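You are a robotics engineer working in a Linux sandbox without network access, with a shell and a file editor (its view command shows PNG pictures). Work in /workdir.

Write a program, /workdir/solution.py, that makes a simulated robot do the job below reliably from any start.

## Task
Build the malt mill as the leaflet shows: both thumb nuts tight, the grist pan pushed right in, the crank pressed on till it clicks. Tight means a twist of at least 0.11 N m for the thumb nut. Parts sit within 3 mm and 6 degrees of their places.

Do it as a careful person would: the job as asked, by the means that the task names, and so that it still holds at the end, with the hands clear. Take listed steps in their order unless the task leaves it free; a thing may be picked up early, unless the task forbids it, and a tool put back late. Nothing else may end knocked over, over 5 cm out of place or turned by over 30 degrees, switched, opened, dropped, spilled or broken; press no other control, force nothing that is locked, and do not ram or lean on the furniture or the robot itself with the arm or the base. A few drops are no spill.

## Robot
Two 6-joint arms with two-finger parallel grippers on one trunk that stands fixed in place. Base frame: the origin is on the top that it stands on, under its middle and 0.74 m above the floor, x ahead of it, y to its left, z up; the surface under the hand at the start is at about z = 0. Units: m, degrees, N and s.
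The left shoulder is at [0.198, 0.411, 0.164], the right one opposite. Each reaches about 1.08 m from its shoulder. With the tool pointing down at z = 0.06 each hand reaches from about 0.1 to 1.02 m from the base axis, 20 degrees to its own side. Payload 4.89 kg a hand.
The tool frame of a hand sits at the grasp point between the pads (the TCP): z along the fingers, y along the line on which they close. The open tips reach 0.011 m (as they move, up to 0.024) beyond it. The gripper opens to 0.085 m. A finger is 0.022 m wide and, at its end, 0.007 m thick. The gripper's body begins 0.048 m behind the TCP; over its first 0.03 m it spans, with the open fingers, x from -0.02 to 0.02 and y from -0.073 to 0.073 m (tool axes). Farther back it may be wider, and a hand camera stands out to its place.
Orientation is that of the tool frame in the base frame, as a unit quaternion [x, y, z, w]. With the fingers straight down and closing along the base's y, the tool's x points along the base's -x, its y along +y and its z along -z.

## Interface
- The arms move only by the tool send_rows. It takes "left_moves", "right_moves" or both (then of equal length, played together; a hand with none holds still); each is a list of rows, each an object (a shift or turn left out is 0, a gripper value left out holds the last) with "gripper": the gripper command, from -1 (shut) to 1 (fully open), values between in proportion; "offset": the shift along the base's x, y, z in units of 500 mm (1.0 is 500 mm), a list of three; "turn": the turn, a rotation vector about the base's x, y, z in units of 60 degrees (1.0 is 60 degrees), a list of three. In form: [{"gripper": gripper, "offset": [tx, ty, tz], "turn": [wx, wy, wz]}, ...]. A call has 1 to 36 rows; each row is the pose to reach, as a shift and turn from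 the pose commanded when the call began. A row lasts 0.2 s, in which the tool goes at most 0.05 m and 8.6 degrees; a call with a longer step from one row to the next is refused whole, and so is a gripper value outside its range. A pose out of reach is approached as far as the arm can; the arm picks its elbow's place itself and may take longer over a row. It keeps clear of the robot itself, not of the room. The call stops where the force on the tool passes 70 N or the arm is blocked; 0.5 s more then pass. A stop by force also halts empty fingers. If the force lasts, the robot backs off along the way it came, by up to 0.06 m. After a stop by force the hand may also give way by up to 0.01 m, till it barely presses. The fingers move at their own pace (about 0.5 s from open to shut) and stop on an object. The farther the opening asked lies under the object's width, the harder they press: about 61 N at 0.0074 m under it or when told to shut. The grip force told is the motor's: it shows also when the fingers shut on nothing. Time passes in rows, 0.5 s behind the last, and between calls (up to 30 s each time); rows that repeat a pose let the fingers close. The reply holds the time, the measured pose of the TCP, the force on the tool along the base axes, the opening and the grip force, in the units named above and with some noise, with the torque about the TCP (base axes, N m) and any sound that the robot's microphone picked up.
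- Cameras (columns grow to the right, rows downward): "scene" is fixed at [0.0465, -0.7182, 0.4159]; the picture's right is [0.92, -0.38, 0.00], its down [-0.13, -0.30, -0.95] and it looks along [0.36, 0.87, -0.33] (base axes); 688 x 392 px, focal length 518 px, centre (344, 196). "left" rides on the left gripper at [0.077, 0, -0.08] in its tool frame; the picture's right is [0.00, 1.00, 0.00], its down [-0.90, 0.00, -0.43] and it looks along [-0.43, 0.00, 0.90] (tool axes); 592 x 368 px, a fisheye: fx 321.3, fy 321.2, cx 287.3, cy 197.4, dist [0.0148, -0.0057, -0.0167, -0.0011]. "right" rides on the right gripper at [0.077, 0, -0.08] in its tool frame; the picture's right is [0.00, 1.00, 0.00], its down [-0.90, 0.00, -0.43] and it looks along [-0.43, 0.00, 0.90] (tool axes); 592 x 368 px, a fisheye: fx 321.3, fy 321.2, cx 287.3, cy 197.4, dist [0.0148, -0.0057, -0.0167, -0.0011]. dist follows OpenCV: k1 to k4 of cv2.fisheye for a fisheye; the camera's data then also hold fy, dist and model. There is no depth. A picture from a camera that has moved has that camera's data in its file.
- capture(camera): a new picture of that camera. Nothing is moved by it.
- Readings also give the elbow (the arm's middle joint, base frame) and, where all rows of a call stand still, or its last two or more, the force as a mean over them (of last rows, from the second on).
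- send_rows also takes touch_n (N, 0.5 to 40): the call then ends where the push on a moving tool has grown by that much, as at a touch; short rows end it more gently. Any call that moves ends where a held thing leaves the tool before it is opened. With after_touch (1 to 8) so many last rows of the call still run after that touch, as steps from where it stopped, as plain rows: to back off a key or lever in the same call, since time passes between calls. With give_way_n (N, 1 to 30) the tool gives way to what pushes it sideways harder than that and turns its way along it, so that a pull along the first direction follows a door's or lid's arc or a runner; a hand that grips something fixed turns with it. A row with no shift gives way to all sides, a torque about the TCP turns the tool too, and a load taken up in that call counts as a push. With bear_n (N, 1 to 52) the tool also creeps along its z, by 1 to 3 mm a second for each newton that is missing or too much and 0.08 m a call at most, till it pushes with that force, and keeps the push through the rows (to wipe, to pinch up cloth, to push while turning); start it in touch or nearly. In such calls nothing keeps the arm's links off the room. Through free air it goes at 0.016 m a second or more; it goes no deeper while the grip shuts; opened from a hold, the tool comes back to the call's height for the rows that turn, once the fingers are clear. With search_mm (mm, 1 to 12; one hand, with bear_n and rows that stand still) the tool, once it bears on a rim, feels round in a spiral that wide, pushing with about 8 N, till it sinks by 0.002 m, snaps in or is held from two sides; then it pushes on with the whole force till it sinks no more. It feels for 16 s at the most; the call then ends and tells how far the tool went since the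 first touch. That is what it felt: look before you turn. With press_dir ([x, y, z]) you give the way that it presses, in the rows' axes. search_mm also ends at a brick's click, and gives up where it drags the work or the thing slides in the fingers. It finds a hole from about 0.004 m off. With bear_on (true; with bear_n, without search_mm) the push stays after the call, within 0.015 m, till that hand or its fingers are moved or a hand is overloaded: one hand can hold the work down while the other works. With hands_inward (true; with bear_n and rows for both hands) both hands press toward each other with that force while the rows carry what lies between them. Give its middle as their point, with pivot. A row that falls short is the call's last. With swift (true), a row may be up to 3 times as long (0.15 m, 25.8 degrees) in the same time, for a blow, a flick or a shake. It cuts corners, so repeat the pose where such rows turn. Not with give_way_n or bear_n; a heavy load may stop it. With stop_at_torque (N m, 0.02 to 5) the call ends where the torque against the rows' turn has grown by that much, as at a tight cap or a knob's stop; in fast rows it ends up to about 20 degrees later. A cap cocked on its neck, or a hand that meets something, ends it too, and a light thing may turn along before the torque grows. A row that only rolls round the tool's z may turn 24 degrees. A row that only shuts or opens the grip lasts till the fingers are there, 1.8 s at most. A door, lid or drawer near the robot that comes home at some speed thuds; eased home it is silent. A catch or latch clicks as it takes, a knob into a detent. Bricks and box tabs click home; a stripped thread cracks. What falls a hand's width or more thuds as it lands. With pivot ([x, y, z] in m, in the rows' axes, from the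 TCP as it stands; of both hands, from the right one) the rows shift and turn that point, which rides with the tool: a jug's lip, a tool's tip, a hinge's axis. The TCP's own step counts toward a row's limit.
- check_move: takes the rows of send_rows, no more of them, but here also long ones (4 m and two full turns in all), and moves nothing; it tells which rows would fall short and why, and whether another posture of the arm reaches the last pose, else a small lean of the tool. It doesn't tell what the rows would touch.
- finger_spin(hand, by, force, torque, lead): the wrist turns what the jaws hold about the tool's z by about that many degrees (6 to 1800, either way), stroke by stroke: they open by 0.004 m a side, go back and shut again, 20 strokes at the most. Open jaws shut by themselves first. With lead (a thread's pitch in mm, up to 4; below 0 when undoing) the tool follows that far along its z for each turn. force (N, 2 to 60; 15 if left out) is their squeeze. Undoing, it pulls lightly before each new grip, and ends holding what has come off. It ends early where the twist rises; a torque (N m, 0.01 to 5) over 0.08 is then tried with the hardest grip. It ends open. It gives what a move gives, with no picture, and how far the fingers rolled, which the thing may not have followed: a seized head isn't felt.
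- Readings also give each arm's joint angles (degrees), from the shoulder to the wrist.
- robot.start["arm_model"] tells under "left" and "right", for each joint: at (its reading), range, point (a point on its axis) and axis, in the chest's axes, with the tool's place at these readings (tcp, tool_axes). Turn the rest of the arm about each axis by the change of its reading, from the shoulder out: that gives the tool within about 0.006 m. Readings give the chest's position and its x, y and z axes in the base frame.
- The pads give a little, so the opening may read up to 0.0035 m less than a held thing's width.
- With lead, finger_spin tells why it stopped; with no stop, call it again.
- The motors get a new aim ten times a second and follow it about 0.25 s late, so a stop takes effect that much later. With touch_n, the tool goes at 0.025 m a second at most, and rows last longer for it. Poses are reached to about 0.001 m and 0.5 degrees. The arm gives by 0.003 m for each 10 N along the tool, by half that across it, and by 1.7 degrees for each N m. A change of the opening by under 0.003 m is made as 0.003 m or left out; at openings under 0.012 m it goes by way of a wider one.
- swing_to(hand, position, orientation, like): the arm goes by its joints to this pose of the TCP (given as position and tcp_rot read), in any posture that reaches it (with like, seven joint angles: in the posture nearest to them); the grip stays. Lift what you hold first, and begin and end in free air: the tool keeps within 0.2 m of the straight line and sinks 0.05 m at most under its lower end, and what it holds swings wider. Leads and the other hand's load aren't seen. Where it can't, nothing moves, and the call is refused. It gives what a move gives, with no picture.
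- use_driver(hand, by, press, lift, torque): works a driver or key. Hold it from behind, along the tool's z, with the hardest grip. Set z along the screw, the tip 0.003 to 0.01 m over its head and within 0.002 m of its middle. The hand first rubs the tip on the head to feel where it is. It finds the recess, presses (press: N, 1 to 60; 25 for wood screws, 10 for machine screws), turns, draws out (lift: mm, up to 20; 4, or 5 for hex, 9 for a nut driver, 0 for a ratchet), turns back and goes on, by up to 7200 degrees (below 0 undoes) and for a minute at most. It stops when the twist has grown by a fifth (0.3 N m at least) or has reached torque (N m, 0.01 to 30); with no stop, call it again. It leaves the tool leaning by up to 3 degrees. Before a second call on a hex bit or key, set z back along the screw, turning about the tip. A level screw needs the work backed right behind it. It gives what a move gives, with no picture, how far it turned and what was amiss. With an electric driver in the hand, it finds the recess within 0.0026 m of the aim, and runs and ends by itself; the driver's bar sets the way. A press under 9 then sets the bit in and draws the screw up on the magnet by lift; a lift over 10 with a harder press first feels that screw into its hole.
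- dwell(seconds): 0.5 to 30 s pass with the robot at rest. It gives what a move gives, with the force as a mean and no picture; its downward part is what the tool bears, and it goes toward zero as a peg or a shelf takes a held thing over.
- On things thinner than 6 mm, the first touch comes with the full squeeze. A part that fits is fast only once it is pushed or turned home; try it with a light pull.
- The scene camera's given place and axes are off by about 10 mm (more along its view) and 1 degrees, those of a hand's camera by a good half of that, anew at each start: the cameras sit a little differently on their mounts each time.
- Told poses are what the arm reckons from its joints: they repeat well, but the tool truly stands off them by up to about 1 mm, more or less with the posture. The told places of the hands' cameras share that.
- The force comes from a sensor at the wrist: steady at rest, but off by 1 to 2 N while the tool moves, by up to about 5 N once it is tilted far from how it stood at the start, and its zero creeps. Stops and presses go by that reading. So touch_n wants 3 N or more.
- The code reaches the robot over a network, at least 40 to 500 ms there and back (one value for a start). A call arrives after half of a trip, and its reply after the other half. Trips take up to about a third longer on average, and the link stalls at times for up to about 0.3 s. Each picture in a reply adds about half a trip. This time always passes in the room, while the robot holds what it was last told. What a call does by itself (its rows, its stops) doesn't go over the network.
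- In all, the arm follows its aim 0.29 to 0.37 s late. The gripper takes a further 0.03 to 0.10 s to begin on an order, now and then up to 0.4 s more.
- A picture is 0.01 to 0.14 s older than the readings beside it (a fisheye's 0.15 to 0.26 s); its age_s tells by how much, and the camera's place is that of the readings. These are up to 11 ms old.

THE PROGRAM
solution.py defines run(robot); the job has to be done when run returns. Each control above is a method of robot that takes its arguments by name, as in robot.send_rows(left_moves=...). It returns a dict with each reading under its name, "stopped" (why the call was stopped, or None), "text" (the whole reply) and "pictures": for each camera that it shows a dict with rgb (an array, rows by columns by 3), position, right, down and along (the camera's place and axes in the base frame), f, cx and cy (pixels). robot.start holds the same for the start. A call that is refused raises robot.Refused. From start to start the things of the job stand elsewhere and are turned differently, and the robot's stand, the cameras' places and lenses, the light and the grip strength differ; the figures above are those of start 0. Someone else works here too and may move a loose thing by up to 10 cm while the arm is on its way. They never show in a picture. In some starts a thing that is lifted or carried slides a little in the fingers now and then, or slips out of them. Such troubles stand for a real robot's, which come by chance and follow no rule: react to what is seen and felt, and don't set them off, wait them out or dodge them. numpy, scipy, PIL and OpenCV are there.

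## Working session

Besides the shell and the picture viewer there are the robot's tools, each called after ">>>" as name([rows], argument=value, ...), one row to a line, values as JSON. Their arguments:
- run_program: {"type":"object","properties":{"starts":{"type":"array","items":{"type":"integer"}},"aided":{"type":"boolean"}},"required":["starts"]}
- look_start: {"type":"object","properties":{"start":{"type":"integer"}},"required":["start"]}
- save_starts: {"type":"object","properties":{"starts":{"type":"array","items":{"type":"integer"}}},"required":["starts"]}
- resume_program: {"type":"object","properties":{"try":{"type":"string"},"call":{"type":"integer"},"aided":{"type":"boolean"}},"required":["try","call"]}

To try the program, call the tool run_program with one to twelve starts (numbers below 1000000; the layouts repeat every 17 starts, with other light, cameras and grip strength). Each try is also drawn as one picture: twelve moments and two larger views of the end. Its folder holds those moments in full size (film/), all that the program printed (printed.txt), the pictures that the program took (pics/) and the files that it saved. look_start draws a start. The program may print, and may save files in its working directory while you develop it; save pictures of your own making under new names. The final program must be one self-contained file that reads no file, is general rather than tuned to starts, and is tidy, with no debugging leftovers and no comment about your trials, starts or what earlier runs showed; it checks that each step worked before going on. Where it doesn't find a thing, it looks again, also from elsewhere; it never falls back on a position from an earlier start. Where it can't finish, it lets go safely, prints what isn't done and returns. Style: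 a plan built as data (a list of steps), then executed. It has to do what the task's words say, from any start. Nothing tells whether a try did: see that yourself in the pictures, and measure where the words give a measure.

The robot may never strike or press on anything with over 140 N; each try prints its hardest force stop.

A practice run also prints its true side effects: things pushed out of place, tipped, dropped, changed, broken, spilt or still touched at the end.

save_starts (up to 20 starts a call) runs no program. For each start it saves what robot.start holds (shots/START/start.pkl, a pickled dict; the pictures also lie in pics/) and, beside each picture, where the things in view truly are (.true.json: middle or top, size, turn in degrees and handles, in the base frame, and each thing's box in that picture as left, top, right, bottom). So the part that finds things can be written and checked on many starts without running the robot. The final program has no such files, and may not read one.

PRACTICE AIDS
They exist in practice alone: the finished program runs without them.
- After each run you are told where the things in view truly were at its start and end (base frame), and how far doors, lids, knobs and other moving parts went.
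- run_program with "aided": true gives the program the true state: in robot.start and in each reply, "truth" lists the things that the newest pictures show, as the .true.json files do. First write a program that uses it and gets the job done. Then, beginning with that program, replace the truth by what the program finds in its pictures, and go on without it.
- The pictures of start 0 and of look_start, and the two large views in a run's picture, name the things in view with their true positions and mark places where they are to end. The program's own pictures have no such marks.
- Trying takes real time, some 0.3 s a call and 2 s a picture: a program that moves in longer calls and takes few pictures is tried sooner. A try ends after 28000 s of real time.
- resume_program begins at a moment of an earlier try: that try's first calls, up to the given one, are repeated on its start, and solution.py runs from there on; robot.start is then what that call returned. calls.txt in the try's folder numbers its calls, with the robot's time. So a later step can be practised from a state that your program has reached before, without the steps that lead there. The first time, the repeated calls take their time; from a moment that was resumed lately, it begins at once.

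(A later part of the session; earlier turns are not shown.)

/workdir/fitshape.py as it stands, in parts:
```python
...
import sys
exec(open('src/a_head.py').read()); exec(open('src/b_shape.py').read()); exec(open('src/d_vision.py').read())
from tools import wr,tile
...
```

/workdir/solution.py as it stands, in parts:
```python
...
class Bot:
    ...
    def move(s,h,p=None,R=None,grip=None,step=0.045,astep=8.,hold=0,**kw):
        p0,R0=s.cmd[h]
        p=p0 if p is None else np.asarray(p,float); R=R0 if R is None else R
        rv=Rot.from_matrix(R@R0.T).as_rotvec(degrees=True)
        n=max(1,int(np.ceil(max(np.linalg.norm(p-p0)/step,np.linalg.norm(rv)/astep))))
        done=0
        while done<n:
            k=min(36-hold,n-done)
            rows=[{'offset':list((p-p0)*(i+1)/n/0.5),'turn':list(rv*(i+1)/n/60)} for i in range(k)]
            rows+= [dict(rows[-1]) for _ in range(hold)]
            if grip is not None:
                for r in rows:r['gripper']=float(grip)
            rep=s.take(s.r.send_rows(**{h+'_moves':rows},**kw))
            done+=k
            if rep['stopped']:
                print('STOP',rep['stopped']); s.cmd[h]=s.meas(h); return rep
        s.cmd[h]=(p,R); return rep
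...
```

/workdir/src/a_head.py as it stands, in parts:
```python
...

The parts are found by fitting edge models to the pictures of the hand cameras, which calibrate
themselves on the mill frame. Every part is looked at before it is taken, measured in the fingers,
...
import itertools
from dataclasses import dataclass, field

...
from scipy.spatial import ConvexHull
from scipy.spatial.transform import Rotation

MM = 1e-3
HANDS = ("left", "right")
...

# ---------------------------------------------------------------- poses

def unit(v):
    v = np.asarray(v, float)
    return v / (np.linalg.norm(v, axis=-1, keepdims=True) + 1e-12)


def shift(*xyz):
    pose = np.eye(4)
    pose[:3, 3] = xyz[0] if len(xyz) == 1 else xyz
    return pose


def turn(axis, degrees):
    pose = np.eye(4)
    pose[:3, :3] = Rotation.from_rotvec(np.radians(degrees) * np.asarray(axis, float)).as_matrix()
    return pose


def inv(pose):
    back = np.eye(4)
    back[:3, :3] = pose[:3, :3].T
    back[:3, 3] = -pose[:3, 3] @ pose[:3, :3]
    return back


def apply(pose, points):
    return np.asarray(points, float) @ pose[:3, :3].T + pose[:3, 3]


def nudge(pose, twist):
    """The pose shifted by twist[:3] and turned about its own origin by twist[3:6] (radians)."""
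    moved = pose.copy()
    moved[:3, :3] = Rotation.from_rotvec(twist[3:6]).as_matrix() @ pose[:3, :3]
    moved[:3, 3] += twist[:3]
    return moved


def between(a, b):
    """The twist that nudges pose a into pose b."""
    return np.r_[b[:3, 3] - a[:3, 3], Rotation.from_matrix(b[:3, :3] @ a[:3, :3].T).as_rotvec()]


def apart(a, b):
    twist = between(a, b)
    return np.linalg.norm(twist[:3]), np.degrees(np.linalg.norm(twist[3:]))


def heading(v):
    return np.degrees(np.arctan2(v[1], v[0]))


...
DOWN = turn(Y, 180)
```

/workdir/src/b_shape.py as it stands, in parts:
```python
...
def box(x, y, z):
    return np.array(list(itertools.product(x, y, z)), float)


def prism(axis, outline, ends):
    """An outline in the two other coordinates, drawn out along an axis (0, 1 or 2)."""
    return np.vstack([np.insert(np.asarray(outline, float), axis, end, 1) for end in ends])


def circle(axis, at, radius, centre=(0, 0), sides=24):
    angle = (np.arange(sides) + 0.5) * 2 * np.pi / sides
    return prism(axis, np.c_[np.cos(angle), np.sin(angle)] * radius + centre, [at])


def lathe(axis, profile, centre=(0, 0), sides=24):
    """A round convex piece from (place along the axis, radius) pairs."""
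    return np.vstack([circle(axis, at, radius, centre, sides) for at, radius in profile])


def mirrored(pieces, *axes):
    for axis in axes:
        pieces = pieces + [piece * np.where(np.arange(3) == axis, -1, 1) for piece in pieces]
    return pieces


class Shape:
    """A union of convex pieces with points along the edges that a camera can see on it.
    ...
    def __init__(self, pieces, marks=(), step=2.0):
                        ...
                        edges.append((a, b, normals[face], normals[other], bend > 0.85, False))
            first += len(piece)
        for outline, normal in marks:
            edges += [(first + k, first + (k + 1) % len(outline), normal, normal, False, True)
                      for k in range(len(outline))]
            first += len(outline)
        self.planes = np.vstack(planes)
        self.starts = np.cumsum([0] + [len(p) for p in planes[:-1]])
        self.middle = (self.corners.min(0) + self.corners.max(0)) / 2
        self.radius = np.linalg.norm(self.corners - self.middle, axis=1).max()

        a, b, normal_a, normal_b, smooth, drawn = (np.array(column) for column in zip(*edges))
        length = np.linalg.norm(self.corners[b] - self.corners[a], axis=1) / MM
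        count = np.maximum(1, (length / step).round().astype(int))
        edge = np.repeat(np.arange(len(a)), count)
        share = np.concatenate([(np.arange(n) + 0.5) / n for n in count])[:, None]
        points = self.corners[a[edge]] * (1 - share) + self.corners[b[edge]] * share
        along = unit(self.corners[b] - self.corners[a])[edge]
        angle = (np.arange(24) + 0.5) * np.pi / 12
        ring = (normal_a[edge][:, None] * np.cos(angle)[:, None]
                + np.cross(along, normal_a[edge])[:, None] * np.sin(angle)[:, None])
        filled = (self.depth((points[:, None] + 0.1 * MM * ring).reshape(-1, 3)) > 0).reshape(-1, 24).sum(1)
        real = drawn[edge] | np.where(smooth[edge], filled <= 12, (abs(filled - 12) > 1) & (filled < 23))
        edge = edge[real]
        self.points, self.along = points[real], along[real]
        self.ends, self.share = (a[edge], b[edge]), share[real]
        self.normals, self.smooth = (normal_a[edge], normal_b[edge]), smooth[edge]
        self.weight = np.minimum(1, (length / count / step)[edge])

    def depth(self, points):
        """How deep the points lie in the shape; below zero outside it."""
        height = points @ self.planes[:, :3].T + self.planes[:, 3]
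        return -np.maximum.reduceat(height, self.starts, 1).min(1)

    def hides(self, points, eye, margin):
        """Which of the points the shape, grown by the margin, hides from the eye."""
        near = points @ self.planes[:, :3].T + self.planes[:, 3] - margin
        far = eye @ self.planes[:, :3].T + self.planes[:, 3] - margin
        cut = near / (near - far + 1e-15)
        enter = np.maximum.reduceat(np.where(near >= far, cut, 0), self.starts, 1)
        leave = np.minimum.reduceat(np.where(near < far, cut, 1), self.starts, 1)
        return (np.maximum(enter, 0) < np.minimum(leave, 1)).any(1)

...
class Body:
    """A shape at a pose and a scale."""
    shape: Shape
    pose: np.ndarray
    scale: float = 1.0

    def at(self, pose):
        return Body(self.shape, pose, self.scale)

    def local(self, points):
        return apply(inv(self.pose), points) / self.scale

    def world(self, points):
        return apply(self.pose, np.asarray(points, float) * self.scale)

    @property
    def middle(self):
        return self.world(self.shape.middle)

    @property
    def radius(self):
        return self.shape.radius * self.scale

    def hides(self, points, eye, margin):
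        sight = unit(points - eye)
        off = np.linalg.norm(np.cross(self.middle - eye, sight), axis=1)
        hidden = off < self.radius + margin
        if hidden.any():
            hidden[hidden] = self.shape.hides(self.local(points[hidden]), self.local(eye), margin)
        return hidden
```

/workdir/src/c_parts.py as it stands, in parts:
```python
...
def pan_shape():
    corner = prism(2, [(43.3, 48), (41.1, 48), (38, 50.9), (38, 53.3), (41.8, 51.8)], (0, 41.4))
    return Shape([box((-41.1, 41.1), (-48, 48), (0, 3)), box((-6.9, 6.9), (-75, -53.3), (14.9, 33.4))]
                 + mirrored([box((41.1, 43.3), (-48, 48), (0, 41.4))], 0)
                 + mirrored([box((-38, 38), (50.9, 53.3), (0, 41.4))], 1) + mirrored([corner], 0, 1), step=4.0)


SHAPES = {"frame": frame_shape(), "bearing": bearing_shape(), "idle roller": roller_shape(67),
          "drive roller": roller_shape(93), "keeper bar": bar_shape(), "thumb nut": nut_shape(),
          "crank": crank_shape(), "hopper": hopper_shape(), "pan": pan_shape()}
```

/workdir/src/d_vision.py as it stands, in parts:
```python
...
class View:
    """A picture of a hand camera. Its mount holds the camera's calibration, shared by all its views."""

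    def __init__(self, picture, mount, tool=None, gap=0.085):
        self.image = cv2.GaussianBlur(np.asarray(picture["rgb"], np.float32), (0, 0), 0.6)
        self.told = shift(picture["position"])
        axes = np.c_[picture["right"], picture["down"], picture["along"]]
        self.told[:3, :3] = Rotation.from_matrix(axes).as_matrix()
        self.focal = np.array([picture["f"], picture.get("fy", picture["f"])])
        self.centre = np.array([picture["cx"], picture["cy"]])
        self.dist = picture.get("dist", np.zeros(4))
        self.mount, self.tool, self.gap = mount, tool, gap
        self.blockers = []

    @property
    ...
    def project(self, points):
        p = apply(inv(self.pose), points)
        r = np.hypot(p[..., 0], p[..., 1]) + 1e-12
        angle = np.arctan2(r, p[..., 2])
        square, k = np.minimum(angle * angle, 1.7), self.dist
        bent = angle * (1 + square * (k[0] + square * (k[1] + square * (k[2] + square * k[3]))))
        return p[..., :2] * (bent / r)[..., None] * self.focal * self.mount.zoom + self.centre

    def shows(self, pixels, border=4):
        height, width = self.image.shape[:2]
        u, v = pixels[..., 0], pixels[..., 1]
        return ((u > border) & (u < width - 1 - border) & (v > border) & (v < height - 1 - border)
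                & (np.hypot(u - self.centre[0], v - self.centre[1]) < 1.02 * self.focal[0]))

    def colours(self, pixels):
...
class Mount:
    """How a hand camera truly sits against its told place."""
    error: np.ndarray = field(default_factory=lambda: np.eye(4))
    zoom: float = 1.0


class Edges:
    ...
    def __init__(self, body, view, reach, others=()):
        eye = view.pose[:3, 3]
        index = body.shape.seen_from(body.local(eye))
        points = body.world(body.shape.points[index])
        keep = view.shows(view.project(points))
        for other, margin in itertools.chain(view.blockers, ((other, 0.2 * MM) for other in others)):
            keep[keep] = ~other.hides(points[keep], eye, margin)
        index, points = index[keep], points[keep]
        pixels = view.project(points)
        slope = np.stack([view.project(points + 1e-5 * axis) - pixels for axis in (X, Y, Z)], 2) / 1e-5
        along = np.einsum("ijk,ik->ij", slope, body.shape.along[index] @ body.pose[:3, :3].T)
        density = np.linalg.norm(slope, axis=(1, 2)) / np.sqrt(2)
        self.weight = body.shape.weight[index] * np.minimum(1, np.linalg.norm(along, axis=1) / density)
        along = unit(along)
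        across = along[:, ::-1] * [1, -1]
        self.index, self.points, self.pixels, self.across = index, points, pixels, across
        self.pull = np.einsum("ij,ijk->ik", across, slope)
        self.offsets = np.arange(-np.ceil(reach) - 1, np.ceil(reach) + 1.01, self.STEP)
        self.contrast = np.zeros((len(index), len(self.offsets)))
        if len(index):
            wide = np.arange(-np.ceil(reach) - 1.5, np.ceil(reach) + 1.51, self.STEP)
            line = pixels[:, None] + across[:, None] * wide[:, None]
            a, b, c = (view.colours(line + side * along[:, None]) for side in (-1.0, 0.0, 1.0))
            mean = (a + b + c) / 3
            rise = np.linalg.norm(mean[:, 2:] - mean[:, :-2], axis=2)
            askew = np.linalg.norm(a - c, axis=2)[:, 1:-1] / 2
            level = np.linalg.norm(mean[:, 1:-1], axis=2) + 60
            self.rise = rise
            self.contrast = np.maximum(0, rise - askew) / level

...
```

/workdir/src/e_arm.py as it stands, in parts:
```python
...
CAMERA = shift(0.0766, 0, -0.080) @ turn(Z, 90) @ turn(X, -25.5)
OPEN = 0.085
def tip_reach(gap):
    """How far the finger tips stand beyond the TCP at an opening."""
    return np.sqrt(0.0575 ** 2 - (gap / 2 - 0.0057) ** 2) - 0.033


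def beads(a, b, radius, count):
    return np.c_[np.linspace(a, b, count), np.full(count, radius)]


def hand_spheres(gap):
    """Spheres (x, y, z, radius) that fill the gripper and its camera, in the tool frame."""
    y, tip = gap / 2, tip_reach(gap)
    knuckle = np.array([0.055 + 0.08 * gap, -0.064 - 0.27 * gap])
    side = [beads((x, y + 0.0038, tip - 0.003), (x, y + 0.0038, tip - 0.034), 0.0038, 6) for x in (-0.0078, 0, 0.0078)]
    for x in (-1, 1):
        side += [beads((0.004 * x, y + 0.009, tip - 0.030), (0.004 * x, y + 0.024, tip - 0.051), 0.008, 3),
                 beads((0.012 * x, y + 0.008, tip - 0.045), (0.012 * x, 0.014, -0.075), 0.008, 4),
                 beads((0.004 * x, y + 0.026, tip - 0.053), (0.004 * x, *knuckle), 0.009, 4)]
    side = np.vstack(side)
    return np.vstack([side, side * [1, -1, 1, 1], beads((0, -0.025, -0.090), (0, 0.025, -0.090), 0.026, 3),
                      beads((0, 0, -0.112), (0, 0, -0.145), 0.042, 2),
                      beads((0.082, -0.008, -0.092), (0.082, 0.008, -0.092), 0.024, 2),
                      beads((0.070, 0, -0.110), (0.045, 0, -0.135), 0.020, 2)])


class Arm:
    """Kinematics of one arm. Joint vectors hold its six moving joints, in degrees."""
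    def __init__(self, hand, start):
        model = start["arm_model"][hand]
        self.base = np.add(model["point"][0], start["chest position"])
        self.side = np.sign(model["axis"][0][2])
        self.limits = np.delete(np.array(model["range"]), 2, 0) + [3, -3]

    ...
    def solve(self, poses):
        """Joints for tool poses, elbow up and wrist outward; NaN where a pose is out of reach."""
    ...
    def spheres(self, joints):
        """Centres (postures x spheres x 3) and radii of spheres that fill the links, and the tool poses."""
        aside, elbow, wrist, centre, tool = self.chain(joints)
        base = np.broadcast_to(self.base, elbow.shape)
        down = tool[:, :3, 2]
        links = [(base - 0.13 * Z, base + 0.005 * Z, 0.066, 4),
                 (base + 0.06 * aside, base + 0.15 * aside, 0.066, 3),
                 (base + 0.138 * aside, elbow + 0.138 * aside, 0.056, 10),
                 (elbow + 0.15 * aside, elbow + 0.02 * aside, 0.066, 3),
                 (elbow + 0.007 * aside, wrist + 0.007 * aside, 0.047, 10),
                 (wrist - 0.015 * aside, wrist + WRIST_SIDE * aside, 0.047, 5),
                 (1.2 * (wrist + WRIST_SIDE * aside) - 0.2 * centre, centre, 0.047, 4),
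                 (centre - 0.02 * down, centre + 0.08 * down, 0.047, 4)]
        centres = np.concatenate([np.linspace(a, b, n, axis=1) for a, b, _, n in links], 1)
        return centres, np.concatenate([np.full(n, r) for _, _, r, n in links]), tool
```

View /workdir/v/a.png

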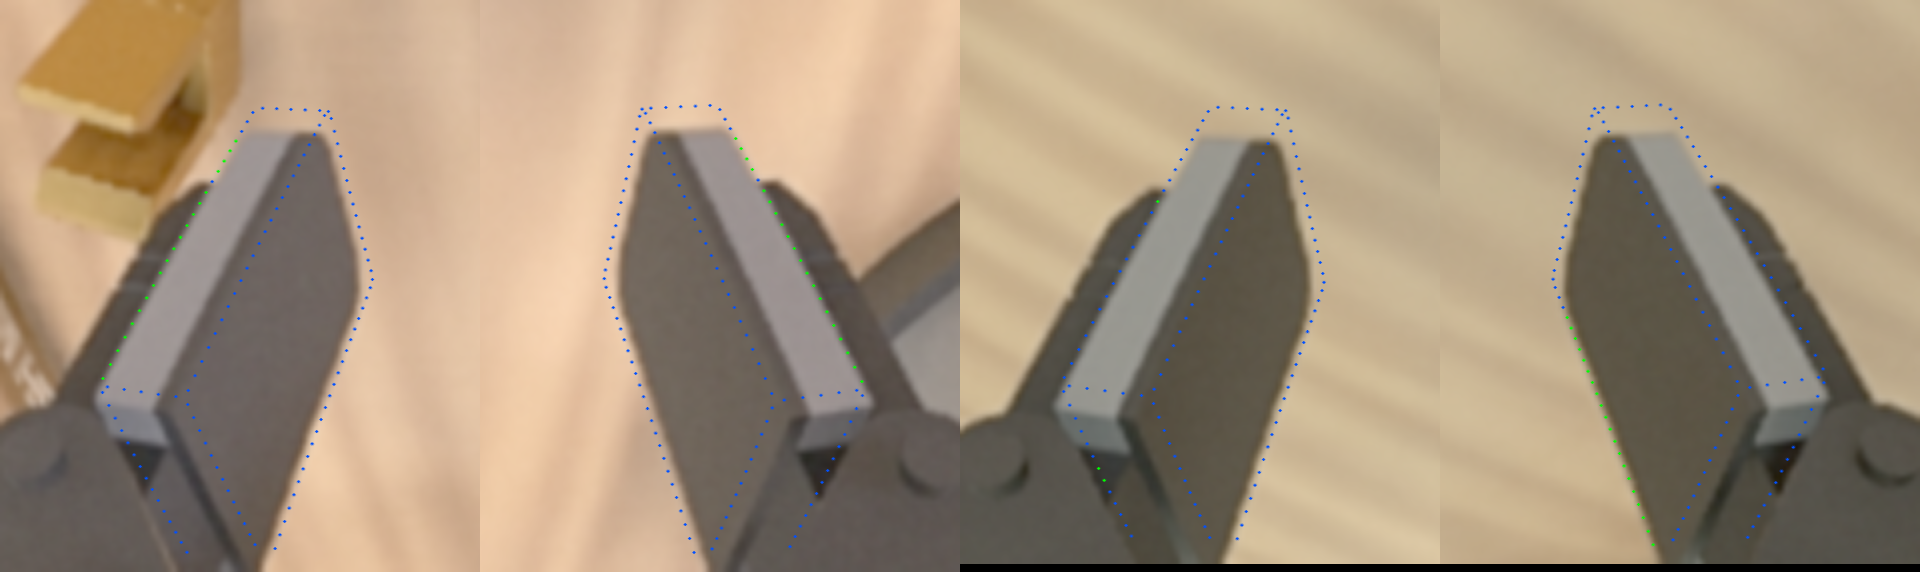

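```bash
cd /workdir
python3 - <<'E'
import re
s=open('src/e_arm.py').read()
s=s.replace("""beads((0.070, 0, -0.110), (0.045, 0, -0.135), 0.020, 2)])""","""beads((0.070, 0, -0.110), (0.045, 0, -0.125), 0.016, 2),
                      beads((-0.043, 0, -0.085), (-0.043, 0, -0.105), 0.020, 2)])""")
s=s.replace("beads((0.082, -0.008, -0.092), (0.082, 0.008, -0.092), 0.024, 2)","beads((0.082, -0.005, -0.090), (0.082, 0.005, -0.090), 0.021, 2)")
s=s.replace("(base + 0.06 * aside, base + 0.15 * aside, 0.066, 3)","(base + 0.06 * aside, base + 0.155 * aside, 0.068, 3)")
s+='''

def finger_pads(gap):
    tip, y = tip_reach(gap) / MM, gap / 2 / MM
    return Shape(mirrored([box((-11, 11), (y, y + 7.5), (tip - 38, tip))], 1), step=20)
'''
open('src/e_arm.py','w').write(s)
s=open('src/d_vision.py').read()
s=s.replace('''    def __init__(self, picture, mount, tool=None, gap=0.085):''','''    def __init__(self, picture, mount):''')
s=s.replace('''        self.mount, self.tool, self.gap = mount, tool, gap
        self.blockers = []
''','''        self.mount = mount
        self.blockers = []
        self.robot_depth = np.full(self.image.shape[:2], np.inf, np.float32)
''')
s=s.replace('''    def shows(self, pixels, border=4):
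        height, width = self.image.shape[:2]
        u, v = pixels[..., 0], pixels[..., 1]
        return ((u > border) & (u < width - 1 - border) & (v > border) & (v < height - 1 - border)
                & (np.hypot(u - self.centre[0], v - self.centre[1]) < 1.02 * self.focal[0]))
''','''    @property
    def eye(self):
        return self.pose[:3, 3]

    @property
    def tool(self):
        return self.told @ inv(self.mount.told)

    def cover(self, spheres):
        """Notes where parts of the robot, given as spheres, stand in the picture."""
        sight = spheres[:, :3] - self.eye
        distance = np.linalg.norm(sight, axis=1)
        angle = np.arange(12)[:, None] * np.pi / 6
        for k in np.argsort(-distance):
            if sight[k] @ self.pose[:3, 2] > 0.2 * distance[k] and distance[k] > 1.3 * spheres[k, 3]:
                a = unit(np.cross(sight[k], self.pose[:3, 0]))
                b = unit(np.cross(sight[k], a))
                rim = self.project(spheres[k, :3] + 1.1 * spheres[k, 3] * (np.cos(angle) * a + np.sin(angle) * b))
                cv2.fillConvexPoly(self.robot_depth, rim.round().astype(np.int32), float(distance[k]))

    def shows(self, points):
        height, width = self.image.shape[:2]
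        u, v = np.moveaxis(self.project(points), -1, 0)
        depth = self.robot_depth[np.clip(v, 0, height - 1).astype(int), np.clip(u, 0, width - 1).astype(int)]
        return ((u > 4) & (u < width - 5) & (v > 4) & (v < height - 5)
                & (np.hypot(u - self.centre[0], v - self.centre[1]) < self.focal[0])
                & (np.linalg.norm(points - self.eye, axis=-1) < depth))
''')
s=s.replace('''    """How a hand camera truly sits against its told place."""
''','''    """A hand camera's told place on the tool, and how it truly sits against that."""
    told: np.ndarray
''')
s=s.replace("keep = view.shows(view.project(points))","keep = view.shows(points)").replace("eye = view.pose[:3, 3]\n        index","eye = view.eye\n        index")
open('src/d_vision.py','w').write(s)
s=open('src/b_shape.py').read()
s=s.replace('''        return Body(self.shape, pose, self.scale)''','''        return replace(self, pose=pose)''').replace('''    scale: float = 1.0

    def at''','''    scale: float = 1.0
    kind: str = ""

    def at''')
s=s.replace('''    def hides(self, points, eye, margin):
        sight''','''    def clearance(self, centres, radii):
        """How far each of the spheres stays off the body; 0.05 stands for anything more."""
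        gaps = np.full(radii.shape, 0.05)
        near = np.linalg.norm(centres - self.middle, axis=-1) - radii < self.radius + 0.05
        if near.any():
            gaps[near] = np.minimum(0.05, -self.shape.depth(self.local(centres[near])) * self.scale - radii[near])
        return gaps

    def hides(self, points, eye, margin):
        sight''')
open('src/b_shape.py','w').write(s)
s=open('src/a_head.py').read()
s=s.replace("import dataclass, field","import dataclass, field, replace").replace("from scipy.spatial.transform","from scipy.spatial.distance import cdist\nfrom scipy.spatial.transform")
s=s.replace('''def heading(v):''','''def straight(a, b, step=0.008, degrees=4.0):
    """Poses on the straight way from a to b, without a."""
    distance, angle = apart(a, b)
    count = int(max(distance / step, angle / degrees)) + 1
    twist = between(a, b)
    return np.array([nudge(a, twist * (k + 1) / count) for k in range(count)])


def heading(v):''')
s=s.replace('''

# ---------------------------------------------------------------- poses''','''

class Setback(Exception):
    """Something didn't go as planned; the step looks again and tries anew."""


# ---------------------------------------------------------------- poses''')
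open('src/a_head.py','w').write(s)
s=open('src/c_parts.py').read()
s=s.replace('''SHAPES = {''','''def leaflet_shape():
    """The leaning board with the lines between its panels, and the stand behind it."""
    def on_board(x, up):
        return x, up * 0.5, up * 0.866

    board = prism(0, [(0, 0), (164, 284), (166, 283), (2, 0)], (-224.5, 224.5))
    panels = [(np.array([on_board(x, up), on_board(x + 108, up), on_board(x + 108, up + 92), on_board(x, up + 92)]),
               np.array([0, -0.866, 0.5])) for x in (-216, -108, 0, 108) for up in (98, 190)]
    return Shape([board], panels, step=10.0)


def mast_shape():
    return Shape([lathe(2, [(-15, 54), (85, 54)], sides=12), box((-105, 74), (-31, 31), (85, 108)),
                  np.vstack([circle(2, 100, 28, (-5, 0), 8), circle(2, 1200, 34, (-215, 0), 8)])], step=50)


SHAPES = {''').replace('''"pan": pan_shape()}''','''"pan": pan_shape(), "leaflet": leaflet_shape()}''')
open('src/c_parts.py','w').write(s)
E
cat > src/g_rig.py <<'E'


# ---------------------------------------------------------------- moving the robot

TRAVEL_CLEARANCE = 0.02
PARKING = [(bearing, -15, 100, 85, 90, 0) for bearing in (-55, -100, -150, -10)]


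def other(hand):
    return HANDS[1 - HANDS.index(hand)]


class Rig:
    """The robot, what it knows to stand around it, and ways between postures that touch nothing."""

    def __init__(self, robot):
        self.robot, self.state = robot, dict(robot.start)
        self.arms = {hand: Arm(hand, robot.start) for hand in HANDS}
        self.mounts = {hand: Mount(CAMERA.copy()) for hand in HANDS}
        self.camera_offsets = {hand: [] for hand in HANDS}
        self.held = {hand: None for hand in HANDS}
        self.table = 0.0
        self.wall = shift(0.76, 0, 0)
        self.things = []
        self.mast = Body(mast_shape(), np.eye(4))
        plate = Shape([box((-101, 101), (-96, 96), (-20, 0))], step=50)
        self.plates = [Body(plate, shift(arm.base * [1, 1, 0])) for arm in self.arms.values()]
        self.scene_camera = np.r_[robot.start["pictures"]["scene"]["position"], 0.05]
        self.random = np.random.default_rng(0)

    def call(self, control, **arguments):
        try:
            reply = getattr(self.robot, control)(**arguments)
        except self.robot.Refused as refusal:
            raise Setback(f"{control} was refused: {refusal}")
        if control not in ("capture", "check_move"):
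            self.state.update(reply)
        return reply

    def tool(self, hand):
        pose = shift(self.state[f"{hand}_position"])
        pose[:3, :3] = Rotation.from_quat(self.state[f"{hand}_tcp_rot"]).as_matrix()
        return pose

    def joints(self, hand):
        return np.delete(self.state[f"{hand}_joint angles"], 2)

    def gap(self, hand):
        return float(np.clip(self.state[f"{hand}_finger_gap"], 0, OPEN))

    def force(self, hand):
        return np.array(self.state[f"{hand}_contact_force"])

    def robot_spheres(self, hand, joints=None):
        centres, radii, tool = self.arms[hand].spheres(self.joints(hand) if joints is None else joints)
        gripper = hand_spheres(self.gap(hand))
        return np.r_[np.c_[centres[0], radii], np.c_[apply(tool[0], gripper[:, :3]), gripper[:, 3]]]

    def clearance(self, hand, joints, gap=None, load=None, things=None, other_joints=None):
        """The least distance (0.05 at most) of the arm, and of a load given in the tool frame, from all else.

        The links are counted as thicker than they are. A posture of NaN has no clearance."""
        joints = np.atleast_2d(joints)
        result = np.full(len(joints), -1.0)
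        good = ~np.isnan(joints).any(1)
        if not good.any():
            return result
        links, link_radii, tools = self.arms[hand].spheres(joints[good])
        carried = hand_spheres(self.gap(hand) if gap is None else gap)
        if load is not None:
            outline = load.world(load.shape.points[::max(1, len(load.shape.points) // 90)])
            carried = np.r_[carried, np.c_[outline, np.zeros(len(outline))]]
        points = np.einsum("nij,kj->nki", tools[:, :3, :3], carried[:, :3]) + tools[:, None, :3, 3]
        centres = np.concatenate([links[:, 4:], points], 1)
        radii = np.broadcast_to(np.r_[link_radii[4:] + 0.003, carried[:, 3]], centres.shape[:2])
        gaps = np.minimum(centres[..., 2] - self.table, -apply(inv(self.wall), centres)[..., 0]) - radii
        for body in [self.mast, *self.plates, *(self.things if things is None else things)]:
            gaps = np.minimum(gaps, body.clearance(centres, radii))
        least = np.minimum(gaps.min(1), 0.05)

        far = self.robot_spheres(other(hand), other_joints)
        far = np.r_[far[(far[:, 3] > 0.015) | (np.arange(len(far)) % 4 == 0)], [self.scene_camera]]
        coarse = (radii[0] > 0.015) | (np.arange(radii.shape[1]) % 4 == 0)
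        gaps = cdist(centres[:, coarse].reshape(-1, 3), far[:, :3]) - far[:, 3] - 0.008
        least = np.minimum(least, (gaps.min(1).reshape(len(least), -1) - radii[:, coarse]).min(1))
        outer = np.arange(radii.shape[1]) >= 26
        for own, limb in ((slice(0, 17), coarse & outer), (slice(17, 28), coarse & (np.arange(len(outer)) >= 39))):
            gaps = np.linalg.norm(centres[:, limb, None] - links[:, None, own], axis=3) - link_radii[own]
            least = np.minimum(least, (gaps.min(2) - radii[:, limb]).min(1) - 0.005)
        result[good] = least
        return result

    def route(self, hand, start, goal, **world):
        """Postures that lead from start to goal clear of everything, or None."""
        arm = self.arms[hand]
        ends = arm.tool([start, goal])
        slack = self.clearance(hand, [start, goal], **world) - 0.002

        def through(stops):
            if np.isnan(stops).any():
                return None
            way = np.vstack([np.linspace(a, b, int(abs(b - a).max() / 1.5) + 2) for a, b in zip(stops, stops[1:])])
            tools = arm.tool(way)
            need = np.minimum(TRAVEL_CLEARANCE, np.min(
                [slack[k] + 0.15 * np.linalg.norm(tools[:, :3, 3] - ends[k, :3, 3], axis=1) for k in (0, 1)], 0))
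            return way if all((self.clearance(hand, way[part], **world) >= need[part]).all()
                              for part in (slice(0, None, 8), slice(None))) else None

        def raised(joints, pose, height):
            return arm.solve(shift(0, 0, height - pose[2, 3]) @ pose)[0] if height > pose[2, 3] else joints

        near = np.linalg.norm(ends[0, :3, 3] - ends[1, :3, 3]) < 0.12
        for height in ([-1.0] if near else []) + [0.2, 0.26, 0.33, 0.42]:
            way = through([start, raised(start, ends[0], height), raised(goal, ends[1], height), goal])
            if way is not None:
                return way
        for attempt in range(150):
            stops = [start]
            for k in (0, 1):
                aside = shift(self.random.normal(0, 0.03, 3) * [1, 1, 0] + Z * self.random.uniform(0.02, 0.2))
                stops.append(arm.solve(aside @ ends[k])[0])
            if attempt % 3:
                lift, bend = self.random.uniform(-25, 15), self.random.uniform(70, 115)
                middle = (np.array(start) + goal) / 2
                stops.insert(2, np.array([middle[0] + self.random.normal(0, 20), lift, bend, lift + bend, 90, middle[5]]))
            way = through(stops + [goal])
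            if way is not None:
                return way
        return None

    def rows(self, hand, poses, gap=None):
        here = self.tool(hand)
        twists = [between(here, pose) for pose in poses]
        grip = {} if gap is None else {"gripper": float(np.clip(2 * gap / OPEN - 1, -1, 1))}
        return [{"offset": (t[:3] / 0.5).tolist(), "turn": (np.degrees(t[3:]) / 60).tolist(), **grip} for t in twists]

    def send(self, hand, poses, gap=None, **options):
        return self.call("send_rows", **{f"{hand}_moves": self.rows(hand, poses, gap)}, **options)

    def follow(self, hand, poses, gap=None):
        """Moves through free air; anything that stops the hand is a setback."""
        poses = list(poses)
        while poses:
            here = self.tool(hand)
            count = 1
            while count < min(len(poses), 35) and apart(here, poses[count])[1] < 160:
                count += 1
            batch, poses = poses[:count], poses[count:]
            reply = self.send(hand, batch + batch[-1:], gap)
            distance, angle = apart(self.tool(hand), batch[-1])
            if reply["stopped"] or distance > 0.005 or angle > 2.5:
                raise Setback(f"the {hand} arm didn't get through: {reply['stopped'] or 'it fell short'}")

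    def line(self, hand, pose, gap=None, step=0.02):
        self.follow(hand, straight(self.tool(hand), pose, step, 6), gap)

    def settle(self, hand, pose):
        """Takes up what the last move left over."""
        for _ in range(3):
            distance, angle = apart(self.tool(hand), pose)
            if distance < 0.25 * MM and angle < 0.2:
                break
            self.line(hand, pose)

    def grip(self, hand, gap):
        self.send(hand, [self.tool(hand)], gap) if False else self.call(
            "send_rows", **{f"{hand}_moves": [{"gripper": float(np.clip(2 * gap / OPEN - 1, -1, 1))}]})

    def travel(self, hand, goal, gap=None):
        """Goes to a posture, round whatever stands in the way."""
        start = self.joints(hand)
        if abs(start - goal).max() < 0.3:
            return
        way = self.route(hand, start, goal, gap=gap, load=self.held[hand])
        if way is None:
            raise Setback(f"no free way for the {hand} arm")
        tools = self.arms[hand].tool(way)
        pace = [max(distance / 0.04, angle / 7.5) for distance, angle in map(apart, tools, tools[1:])]
        pace = np.r_[0, np.cumsum(np.maximum(pace, abs(np.diff(way, axis=0)).max(1) / 12) + 1e-9)]
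        marks = np.linspace(0, pace[-1], int(pace[-1]) + 2)
        marks = np.sort(np.r_[marks[1:], 0.35 * marks[1], pace[-1] - 0.35 * marks[1]])
        self.follow(hand, self.arms[hand].tool(np.array([np.interp(marks, pace, q) for q in way.T]).T), gap)

    def capture(self, hand):
        picture = self.call("capture", camera=hand)["pictures"][hand]
        mount = self.mounts[hand]
        view = View(picture, mount)
        tool = view.told @ inv(CAMERA)
        self.camera_offsets[hand].append((view.told[:3, 3] - self.tool(hand)[:3, 3]) @ tool[:3, :3])
        mount.told[:3, 3] = np.median(self.camera_offsets[hand], 0)
        own = self.robot_spheres(hand)
        view.cover(np.r_[own[own[:, 3] > 0.005], self.robot_spheres(other(hand))])
        view.blockers = [(Body(finger_pads(self.gap(hand)), view.tool), 0.3 * MM), (self.mast, 0.0)]
        return view
E
python3 - <<'E'
s=open('/workdir/src/g_rig.py').read()
s=s.replace('''        self.send(hand, [self.tool(hand)], gap) if False else self.call(
            "send_rows", **{f"{hand}_moves": [{"gripper": float(np.clip(2 * gap / OPEN - 1, -1, 1))}]})''','''        self.call("send_rows", **{f"{hand}_moves": [gripper_row(gap)]})''')
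s=s.replace('''        grip = {} if gap is None else {"gripper": float(np.clip(2 * gap / OPEN - 1, -1, 1))}
        return [{"offset": (t[:3] / 0.5).tolist(), "turn": (np.degrees(t[3:]) / 60).tolist(), **grip} for t in twists]''','''        return [{"offset": (twist[:3] / 0.5).tolist(), "turn": (np.degrees(twist[3:]) / 60).tolist(), **gripper_row(gap)}
                for twist in twists]''')
s=s.replace('''class Rig:''','''def gripper_row(gap):
    return {} if gap is None else {"gripper": float(np.clip(2 * gap / OPEN - 1, -1, 1))}


class Rig:''')
open('/workdir/src/g_rig.py','w').write(s)
E
cat > dev_log.py <<'E'


import pickle, time
LOG=[]
def _wrap(rig):
    inner=rig.call
    def call(control,**a):
        rep=inner(control,**a)
        if control=='capture':
            LOG.append(dict(cam=a['camera'],pic=rep['pictures'][a['camera']],tag=TAG[0],state={k:v for k,v in rig.state.items() if k not in('pictures','truth','text')},truth=rep.get('truth')))
        return rep
    rig.call=call
TAG=['']
def _save(robot,**k): pickle.dump(dict(start=robot.start,log=LOG,**k),open('log.pkl','wb'))
def truth_bodies(truth):
    out=[];f=[t for t in truth if t['name']=='mill frame'][0];s=f['size'][0]/.155;z=f['foot_top_z'][0]
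    for t in truth:
        n=t['name'];c=np.array(t['centre']);y=t['yaw'];foot=t['foot_top_z'][0]
        k={'mill frame':'frame','bronze bearing':'bearing','malt hopper':'hopper','grist pan':'pan','mill crank':'crank'}.get(n,n)
        if k not in SHAPES: continue
        T=shift(c[0],c[1],foot)@turn(Z,y);sc=s
        if k=='pan':T=T@shift(0,.0108*s,0)
        if 'roller' in k:T=shift(c)@turn(Z,y-90)@shift(-.013*s*(k[0]=='d'),0,0)
        if k=='crank':T=shift(c)@turn(Z,y-90)@shift(-.0366*s,-.033*s,0)@turn(X,90)
        if k=='leaflet':sc=t['size'][0]/.449;T=T@shift(0,-.104*sc,0)
        out.append(Body(SHAPES[k],T,sc,k))
    return out
E
cat > ex4.py <<'E'
def aim(target,dist,yaw,pitch=0,roll=0):
    T=turn(Z,yaw)@DOWN@turn(Y,pitch)@turn(X,roll)
    C=T@CAMERA; d=apply(C,[0,-.1,1])-C[:3,3]
    return shift(np.asarray(target)-unit(d)*dist-C[:3,3])@T
def run(robot):
    rig=Rig(robot);_wrap(rig)
    B=truth_bodies(robot.start['truth']);rig.things=B;F=[b for b in B if b.kind=='frame'][0];rig.table=F.pose[2,3]
    t0=time.time()
    for h in HANDS: rig.travel(h,np.array(PARKING[0],float))
    def go(h,T,tag):
        q=rig.arms[h].solve(T)[0]
        if rig.clearance(h,q)[0]<.02: return False
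        try: rig.travel(h,q)
        except Setback as e: print(h,tag,e,rig.state['text'][-400:]);return False
        TAG[0]=tag;rig.capture(h);return True
    for h in HANDS:
        s=rig.arms[h].side
        for x,y in((.5,-.4),(.5,-.15),(.3,-.15),(.15,-.1),(.15,.15),(.25,.35),(.45,.1)):
            for yaw in (0,30,-30,60,-60,90,-90):
                if go(h,aim((x,y*s,0),.4,yaw*s,18),'survey'):break
        c=F.world([0,0,.06]);q1=heading(c-rig.arms[h].base)
        for yaw,p,r in((-150,0,0),(-90,20,0),(-45,-20,0),(0,0,0),(0,10,25),(45,-20,0),(90,20,0),(90,0,-25),(140,0,0)):
            go(h,aim(c,.21,q1-15*s+yaw,p,r),'frame')
        for x,y in itertools.product((.3,.35,.4,.25,.45,.2),(-.1,0,.1,-.2,.2)):
            T=shift(x,y,rig.table+.04)@DOWN;q=rig.arms[h].solve(T)[0]
            if rig.clearance(h,q,gap=0.)[0]>.014 and min(b.clearance(T[None,:3,3],np.array([0.]))[0] for b in B)>.045:
                rig.travel(h,q,0.);TAG[0]='shut';rig.capture(h);f0=rig.force(h)
                r=rig.send(h,straight(T,shift(0,0,-.022)@T,.001),touch_n=4)
                print(h,'touch',r['stopped'],rig.tool(h)[2,3],rig.force(h)-f0,'table',rig.table)
                LOG[-1]['touch']=(rig.tool(h)[2,3],rig.force(h)-f0)
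                rig.line(h,shift(0,0,.1)@T);rig.grip(h,OPEN);break
        rig.travel(h,np.array(PARKING[0],float))
    print('real',time.time()-t0)
    _save(robot)
E
cat > build.sh <<'E'
#!/bin/bash
# usage: build.sh [extra dev files...]
cd /workdir; cat src/*.py "$@" > solution.py; python3 -m py_compile solution.py
E
chmod +x build.sh; ./build.sh dev_log.py ex4.py
cat > mock.py <<'E'
# kinematic stand-in for the robot, to catch plain errors before a run
import pickle,json,numpy as np
from scipy.spatial.transform import Rotation as Rot
class Mock:
    class Refused(Exception): pass
    def __init__(s,i,G):
        s.G=G;s.start=pickle.load(open(f'/workdir/shots/{i}/start.pkl','rb'));th={}
        for j in (i%17,i%17+17):
          for c in ['scene','right','left']:
            for t in json.load(open(f'/workdir/shots/{j}/pics/000_{c}.true.json'))['things']: th[(t['name'],tuple(t['centre']))]=t
        s.start['truth']=list(th.values());s.st=dict(s.start);s.arms={h:G['Arm'](h,s.start) for h in('left','right')};s.n=0
    def T(s,h):
        T=np.eye(4);T[:3,3]=s.st[h+'_position'];T[:3,:3]=Rot.from_quat(s.st[h+'_tcp_rot']).as_matrix();return T
    def send_rows(s,left_moves=None,right_moves=None,**k):
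        s.n+=1
        for h,rows in(('left',left_moves),('right',right_moves)):
            if not rows: continue
            assert len(rows)<=36
            T0=s.T(h);P=T0
            for r in rows:
                T=s.G['nudge'](T0,np.r_[np.array(r.get('offset',[0,0,0]))*.5,np.radians(np.array(r.get('turn',[0,0,0]))*60)])
                d,a=s.G['apart'](P,T);P=T
                if d>.05 or a>8.6: raise s.Refused(f'step {d} {a}')
                if 'gripper' in r:s.st[h+'_finger_gap']=(r['gripper']+1)*.0425
            q=s.arms[h].solve(T)[0]
            s.st[h+'_position']=list(T[:3,3]);s.st[h+'_tcp_rot']=list(Rot.from_matrix(T[:3,:3]).as_quat());s.st[h+'_joint angles']=list(np.insert(q,2,0))
        return dict(s.st)
    def check_move(s,**k): return dict(text='ok',stopped=None)
    def capture(s,camera):
        C=s.T(camera)@s.G['CAMERA'];p=dict(s.start['pictures'][camera]);p.update(position=C[:3,3],right=C[:3,0],down=C[:3,1],along=C[:3,2])
        return dict(pictures={camera:p})
E
mkdir -p /tmp/m; cd /tmp/m; time python3 - <<'E'
import sys;sys.path.insert(0,'/workdir')
import solution as S,mock,collections
for i in (0,4,7,9):
    S.LOG.clear();m=mock.Mock(i,vars(S));S.run(m);print(i,m.n,collections.Counter((l['cam'],l['tag']) for l in S.LOG))
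E
```

```text
Traceback (most recent call last):
  File "<stdin>", line 4, in <module>
  File "/workdir/solution.py", line 771, in run
    for h in HANDS: rig.travel(h,np.array(PARKING[0],float))
                    ~~~~~~~~~~^^^^^^^^^^^^^^^^^^^^^^^^^^^^^^
  File "/workdir/solution.py", line 717, in travel
    raise Setback(f"no free way for the {hand} arm")
solution.Setback: no free way for the left arm

real	0m1.810s
user	0m1.889s
sys	0m0.316s
```

```bash
cd /tmp/m; python3 - <<'E'
import sys;sys.path.insert(0,'/workdir')
import solution as S,mock,numpy as np
m=mock.Mock(0,vars(S));r=S.Rig(m)
for h in S.HANDS:
    print(r.clearance(h,r.joints(h)),r.clearance(h,np.array(S.PARKING,float)),r.arms[h].tool(np.array(S.PARKING,float))[:,:3,3].round(2))
E
```

```text
[0.05] [0.05 0.05 0.05 0.05] [[ 0.39  0.65  0.37]
 [ 0.13  0.82  0.37]
 [-0.2   0.73  0.37]
 [ 0.46  0.35  0.37]]
[0.05] [0.05       0.01900326 0.05       0.05      ] [[ 0.39 -0.65  0.37]
 [ 0.13 -0.82  0.37]
 [-0.2  -0.73  0.37]
 [ 0.46 -0.35  0.37]]
```

```bash
cd /tmp/m; python3 - <<'E'
import sys;sys.path.insert(0,'/workdir')
import solution as S,mock,numpy as np
m=mock.Mock(0,vars(S));r=S.Rig(m)
B=S.truth_bodies(m.start['truth'])
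h='left'
way=np.linspace(r.joints(h),S.PARKING[0],8)
for b in B: print(b.kind,b.pose[:3,3],r.clearance(h,way,things=[b]).round(3))
for i in (4,7,9):
  m=mock.Mock(i,vars(S));r=S.Rig(m);r.things=S.truth_bodies(m.start['truth'])
  for h in S.HANDS: print(i,h,r.clearance(h,np.linspace(r.joints(h),S.PARKING[0],8)).round(3))
E
```

```text
frame [0.294 0.238 0.   ] [0.025 0.02  0.008 0.005 0.005 0.005 0.005 0.005]
bearing [0.131 0.58  0.   ] [0.05 0.05 0.05 0.05 0.05 0.05 0.05 0.05]
bearing [0.224 0.389 0.   ] [0.05 0.05 0.05 0.05 0.05 0.05 0.05 0.05]
bearing [0.17  0.231 0.   ] [0.05 0.05 0.05 0.05 0.05 0.05 0.05 0.05]
bearing [0.272 0.551 0.   ] [0.05 0.05 0.05 0.05 0.05 0.05 0.05 0.05]
drive roller [ 0.41486698 -0.04504947  0.02      ] [0.05 0.05 0.05 0.05 0.05 0.05 0.05 0.05]
idle roller [ 0.483 -0.039  0.02 ] [0.05 0.05 0.05 0.05 0.05 0.05 0.05 0.05]
keeper bar [0.201 0.601 0.   ] [0.05 0.05 0.05 0.05 0.05 0.05 0.05 0.05]
keeper bar [0.365 0.549 0.   ] [0.05 0.05 0.05 0.05 0.05 0.05 0.05 0.05]
hopper [0.548 0.293 0.   ] [0.05 0.05 0.05 0.05 0.05 0.05 0.05 0.05]
pan [0.49732809 0.55684239 0.        ] [0.05 0.05 0.05 0.05 0.05 0.05 0.05 0.05]
thumb nut [0.326 0.03  0.   ] [0.05 0.05 0.05 0.05 0.05 0.05 0.05 0.05]
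thumb nut [0.209 0.02  0.   ] [0.05 0.05 0.05 0.05 0.05 0.05 0.05 0.05]
crank [ 0.26507558 -0.1506571   0.011     ] [0.05 0.05 0.05 0.05 0.05 0.05 0.05 0.05]
leaflet [ 0.56063318 -0.10121167  0.        ] [0.05 0.05 0.05 0.05 0.05 0.05 0.05 0.05]
4 left [0.05 0.05 0.05 0.05 0.05 0.05 0.05 0.05]
4 right [0.05 0.05 0.05 0.05 0.05 0.05 0.05 0.05]
7 left [0.05 0.05 0.05 0.05 0.05 0.05 0.05 0.05]
7 right [0.017 0.02  0.025 0.03  0.036 0.042 0.048 0.05 ]
9 left [0.05 0.05 0.05 0.05 0.05 0.05 0.05 0.05]
9 right [0.05  0.05  0.05  0.05  0.047 0.04  0.034 0.028]
```

```bash
cd /workdir; python3 - <<'E'
s=open('src/b_shape.py').read()
s=s.replace('''        self.middle = (self.corners''','''        self.bounds = np.array([(piece.min(0), piece.max(0)) for piece in pieces]) * MM
        self.middle = (self.corners''')
s=s.replace('''    def hides(self, points, eye, margin):
        """Which''','''    def distance(self, points):
        """A close lower bound of how far the points lie off the shape; below zero within it."""
        by_faces = np.maximum.reduceat(points @ self.planes[:, :3].T + self.planes[:, 3], self.starts, 1)
        beyond = np.maximum(self.bounds[:, 0] - points[:, None], points[:, None] - self.bounds[:, 1])
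        by_bounds = np.linalg.norm(np.maximum(beyond, 0), axis=2)
        return np.where(by_bounds > 0, np.maximum(by_faces, by_bounds), by_faces).min(1)

    def hides(self, points, eye, margin):
        """Which''')
a=s.index('    def depth(self'); b=s.index('    def distance(self')
s=s[:a]+s[b:]
s=s.replace("(self.depth((points[:, None] + 0.1 * MM * ring).reshape(-1, 3)) > 0)","(self.distance((points[:, None] + 0.1 * MM * ring).reshape(-1, 3)) < 0)")
s=s.replace("-self.shape.depth(self.local(centres[near]))","self.shape.distance(self.local(centres[near]))")
open('src/b_shape.py','w').write(s)
s=open('src/g_rig.py').read()
s=s.replace('''        least = np.minimum(gaps.min(1), 0.05)
''','''        gaps[:, :4] += 0.015  # the shoulder only turns on the spot and needs less room
        least = np.minimum(gaps.min(1), 0.05)
''')
open('src/g_rig.py','w').write(s)
E
./build.sh dev_log.py ex4.py; cd /tmp/m; time OMP_NUM_THREADS=1 python3 - <<'E'
import sys;sys.path.insert(0,'/workdir')
import solution as S,mock,collections
for i in (0,4,7,9):
    S.LOG.clear();m=mock.Mock(i,vars(S));S.run(m);print(i,m.n,collections.Counter((l['cam'],l['tag']) for l in S.LOG))
E
```

```text
left survey no free way for the left arm 589]
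right_position: [0.3848, 0.0546, 0.3542]
right_tcp_rot: [0.001, 1.0, 0.0, 0.0]
right_contact_force: [0.0, 0.0, 0.0]
right_ft_torque: [0.0, 0.0, 0.0]
right_finger_gap: 0.0852
right_gripper_force: 0.1
right_joint angles: [42.1, 9.1, 0.0, 79.1, 88.2, 90.0, 42.2]
right_elbow: [0.1051, -0.37, 0.584]
chest position: [-0.0, 0.0, 0.1642]
chest axes: [[1.0, 0.0, 0.0], [0.0, 1.0, 0.0], [0.0, 0.0, 1.0]]
left touch None 0.018000000000000002 [0. 0. 0.] table 0.0
right touch None 0.018000000000000002 [0. 0. 0.] table 0.0
real 1.6600093841552734
0 40 Counter({('left', 'frame'): 9, ('left', 'survey'): 7, ('right', 'survey'): 7, ('right', 'frame'): 4, ('left', 'shut'): 1, ('right', 'shut'): 1})
left touch None 0.008 [0. 0. 0.] table -0.01
right touch None 0.008 [0. 0. 0.] table -0.01
real 1.7875375747680664
4 46 Counter({('left', 'frame'): 9, ('right', 'frame'): 9, ('left', 'survey'): 7, ('right', 'survey'): 7, ('left', 'shut'): 1, ('right', 'shut'): 1})
left touch None 0.011000000000000003 [0. 0. 0.] table -0.007
right touch None 0.011000000000000003 [0. 0. 0.] table -0.007
real 2.1581826210021973
7 40 Counter({('left', 'survey'): 7, ('right', 'survey'): 7, ('left', 'frame'): 6, ('right', 'frame'): 6, ('left', 'shut'): 1, ('right', 'shut'): 1})
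left touch None 0.017 [0. 0. 0.] table -0.001
right touch None 0.017 [0. 0. 0.] table -0.001
real 1.835925817489624
9 44 Counter({('right', 'frame'): 9, ('left', 'survey'): 7, ('left', 'frame'): 7, ('right', 'survey'): 7, ('left', 'shut'): 1, ('right', 'shut'): 1})
real	0m8.536s
user	0m8.153s
sys	0m0.260s
```

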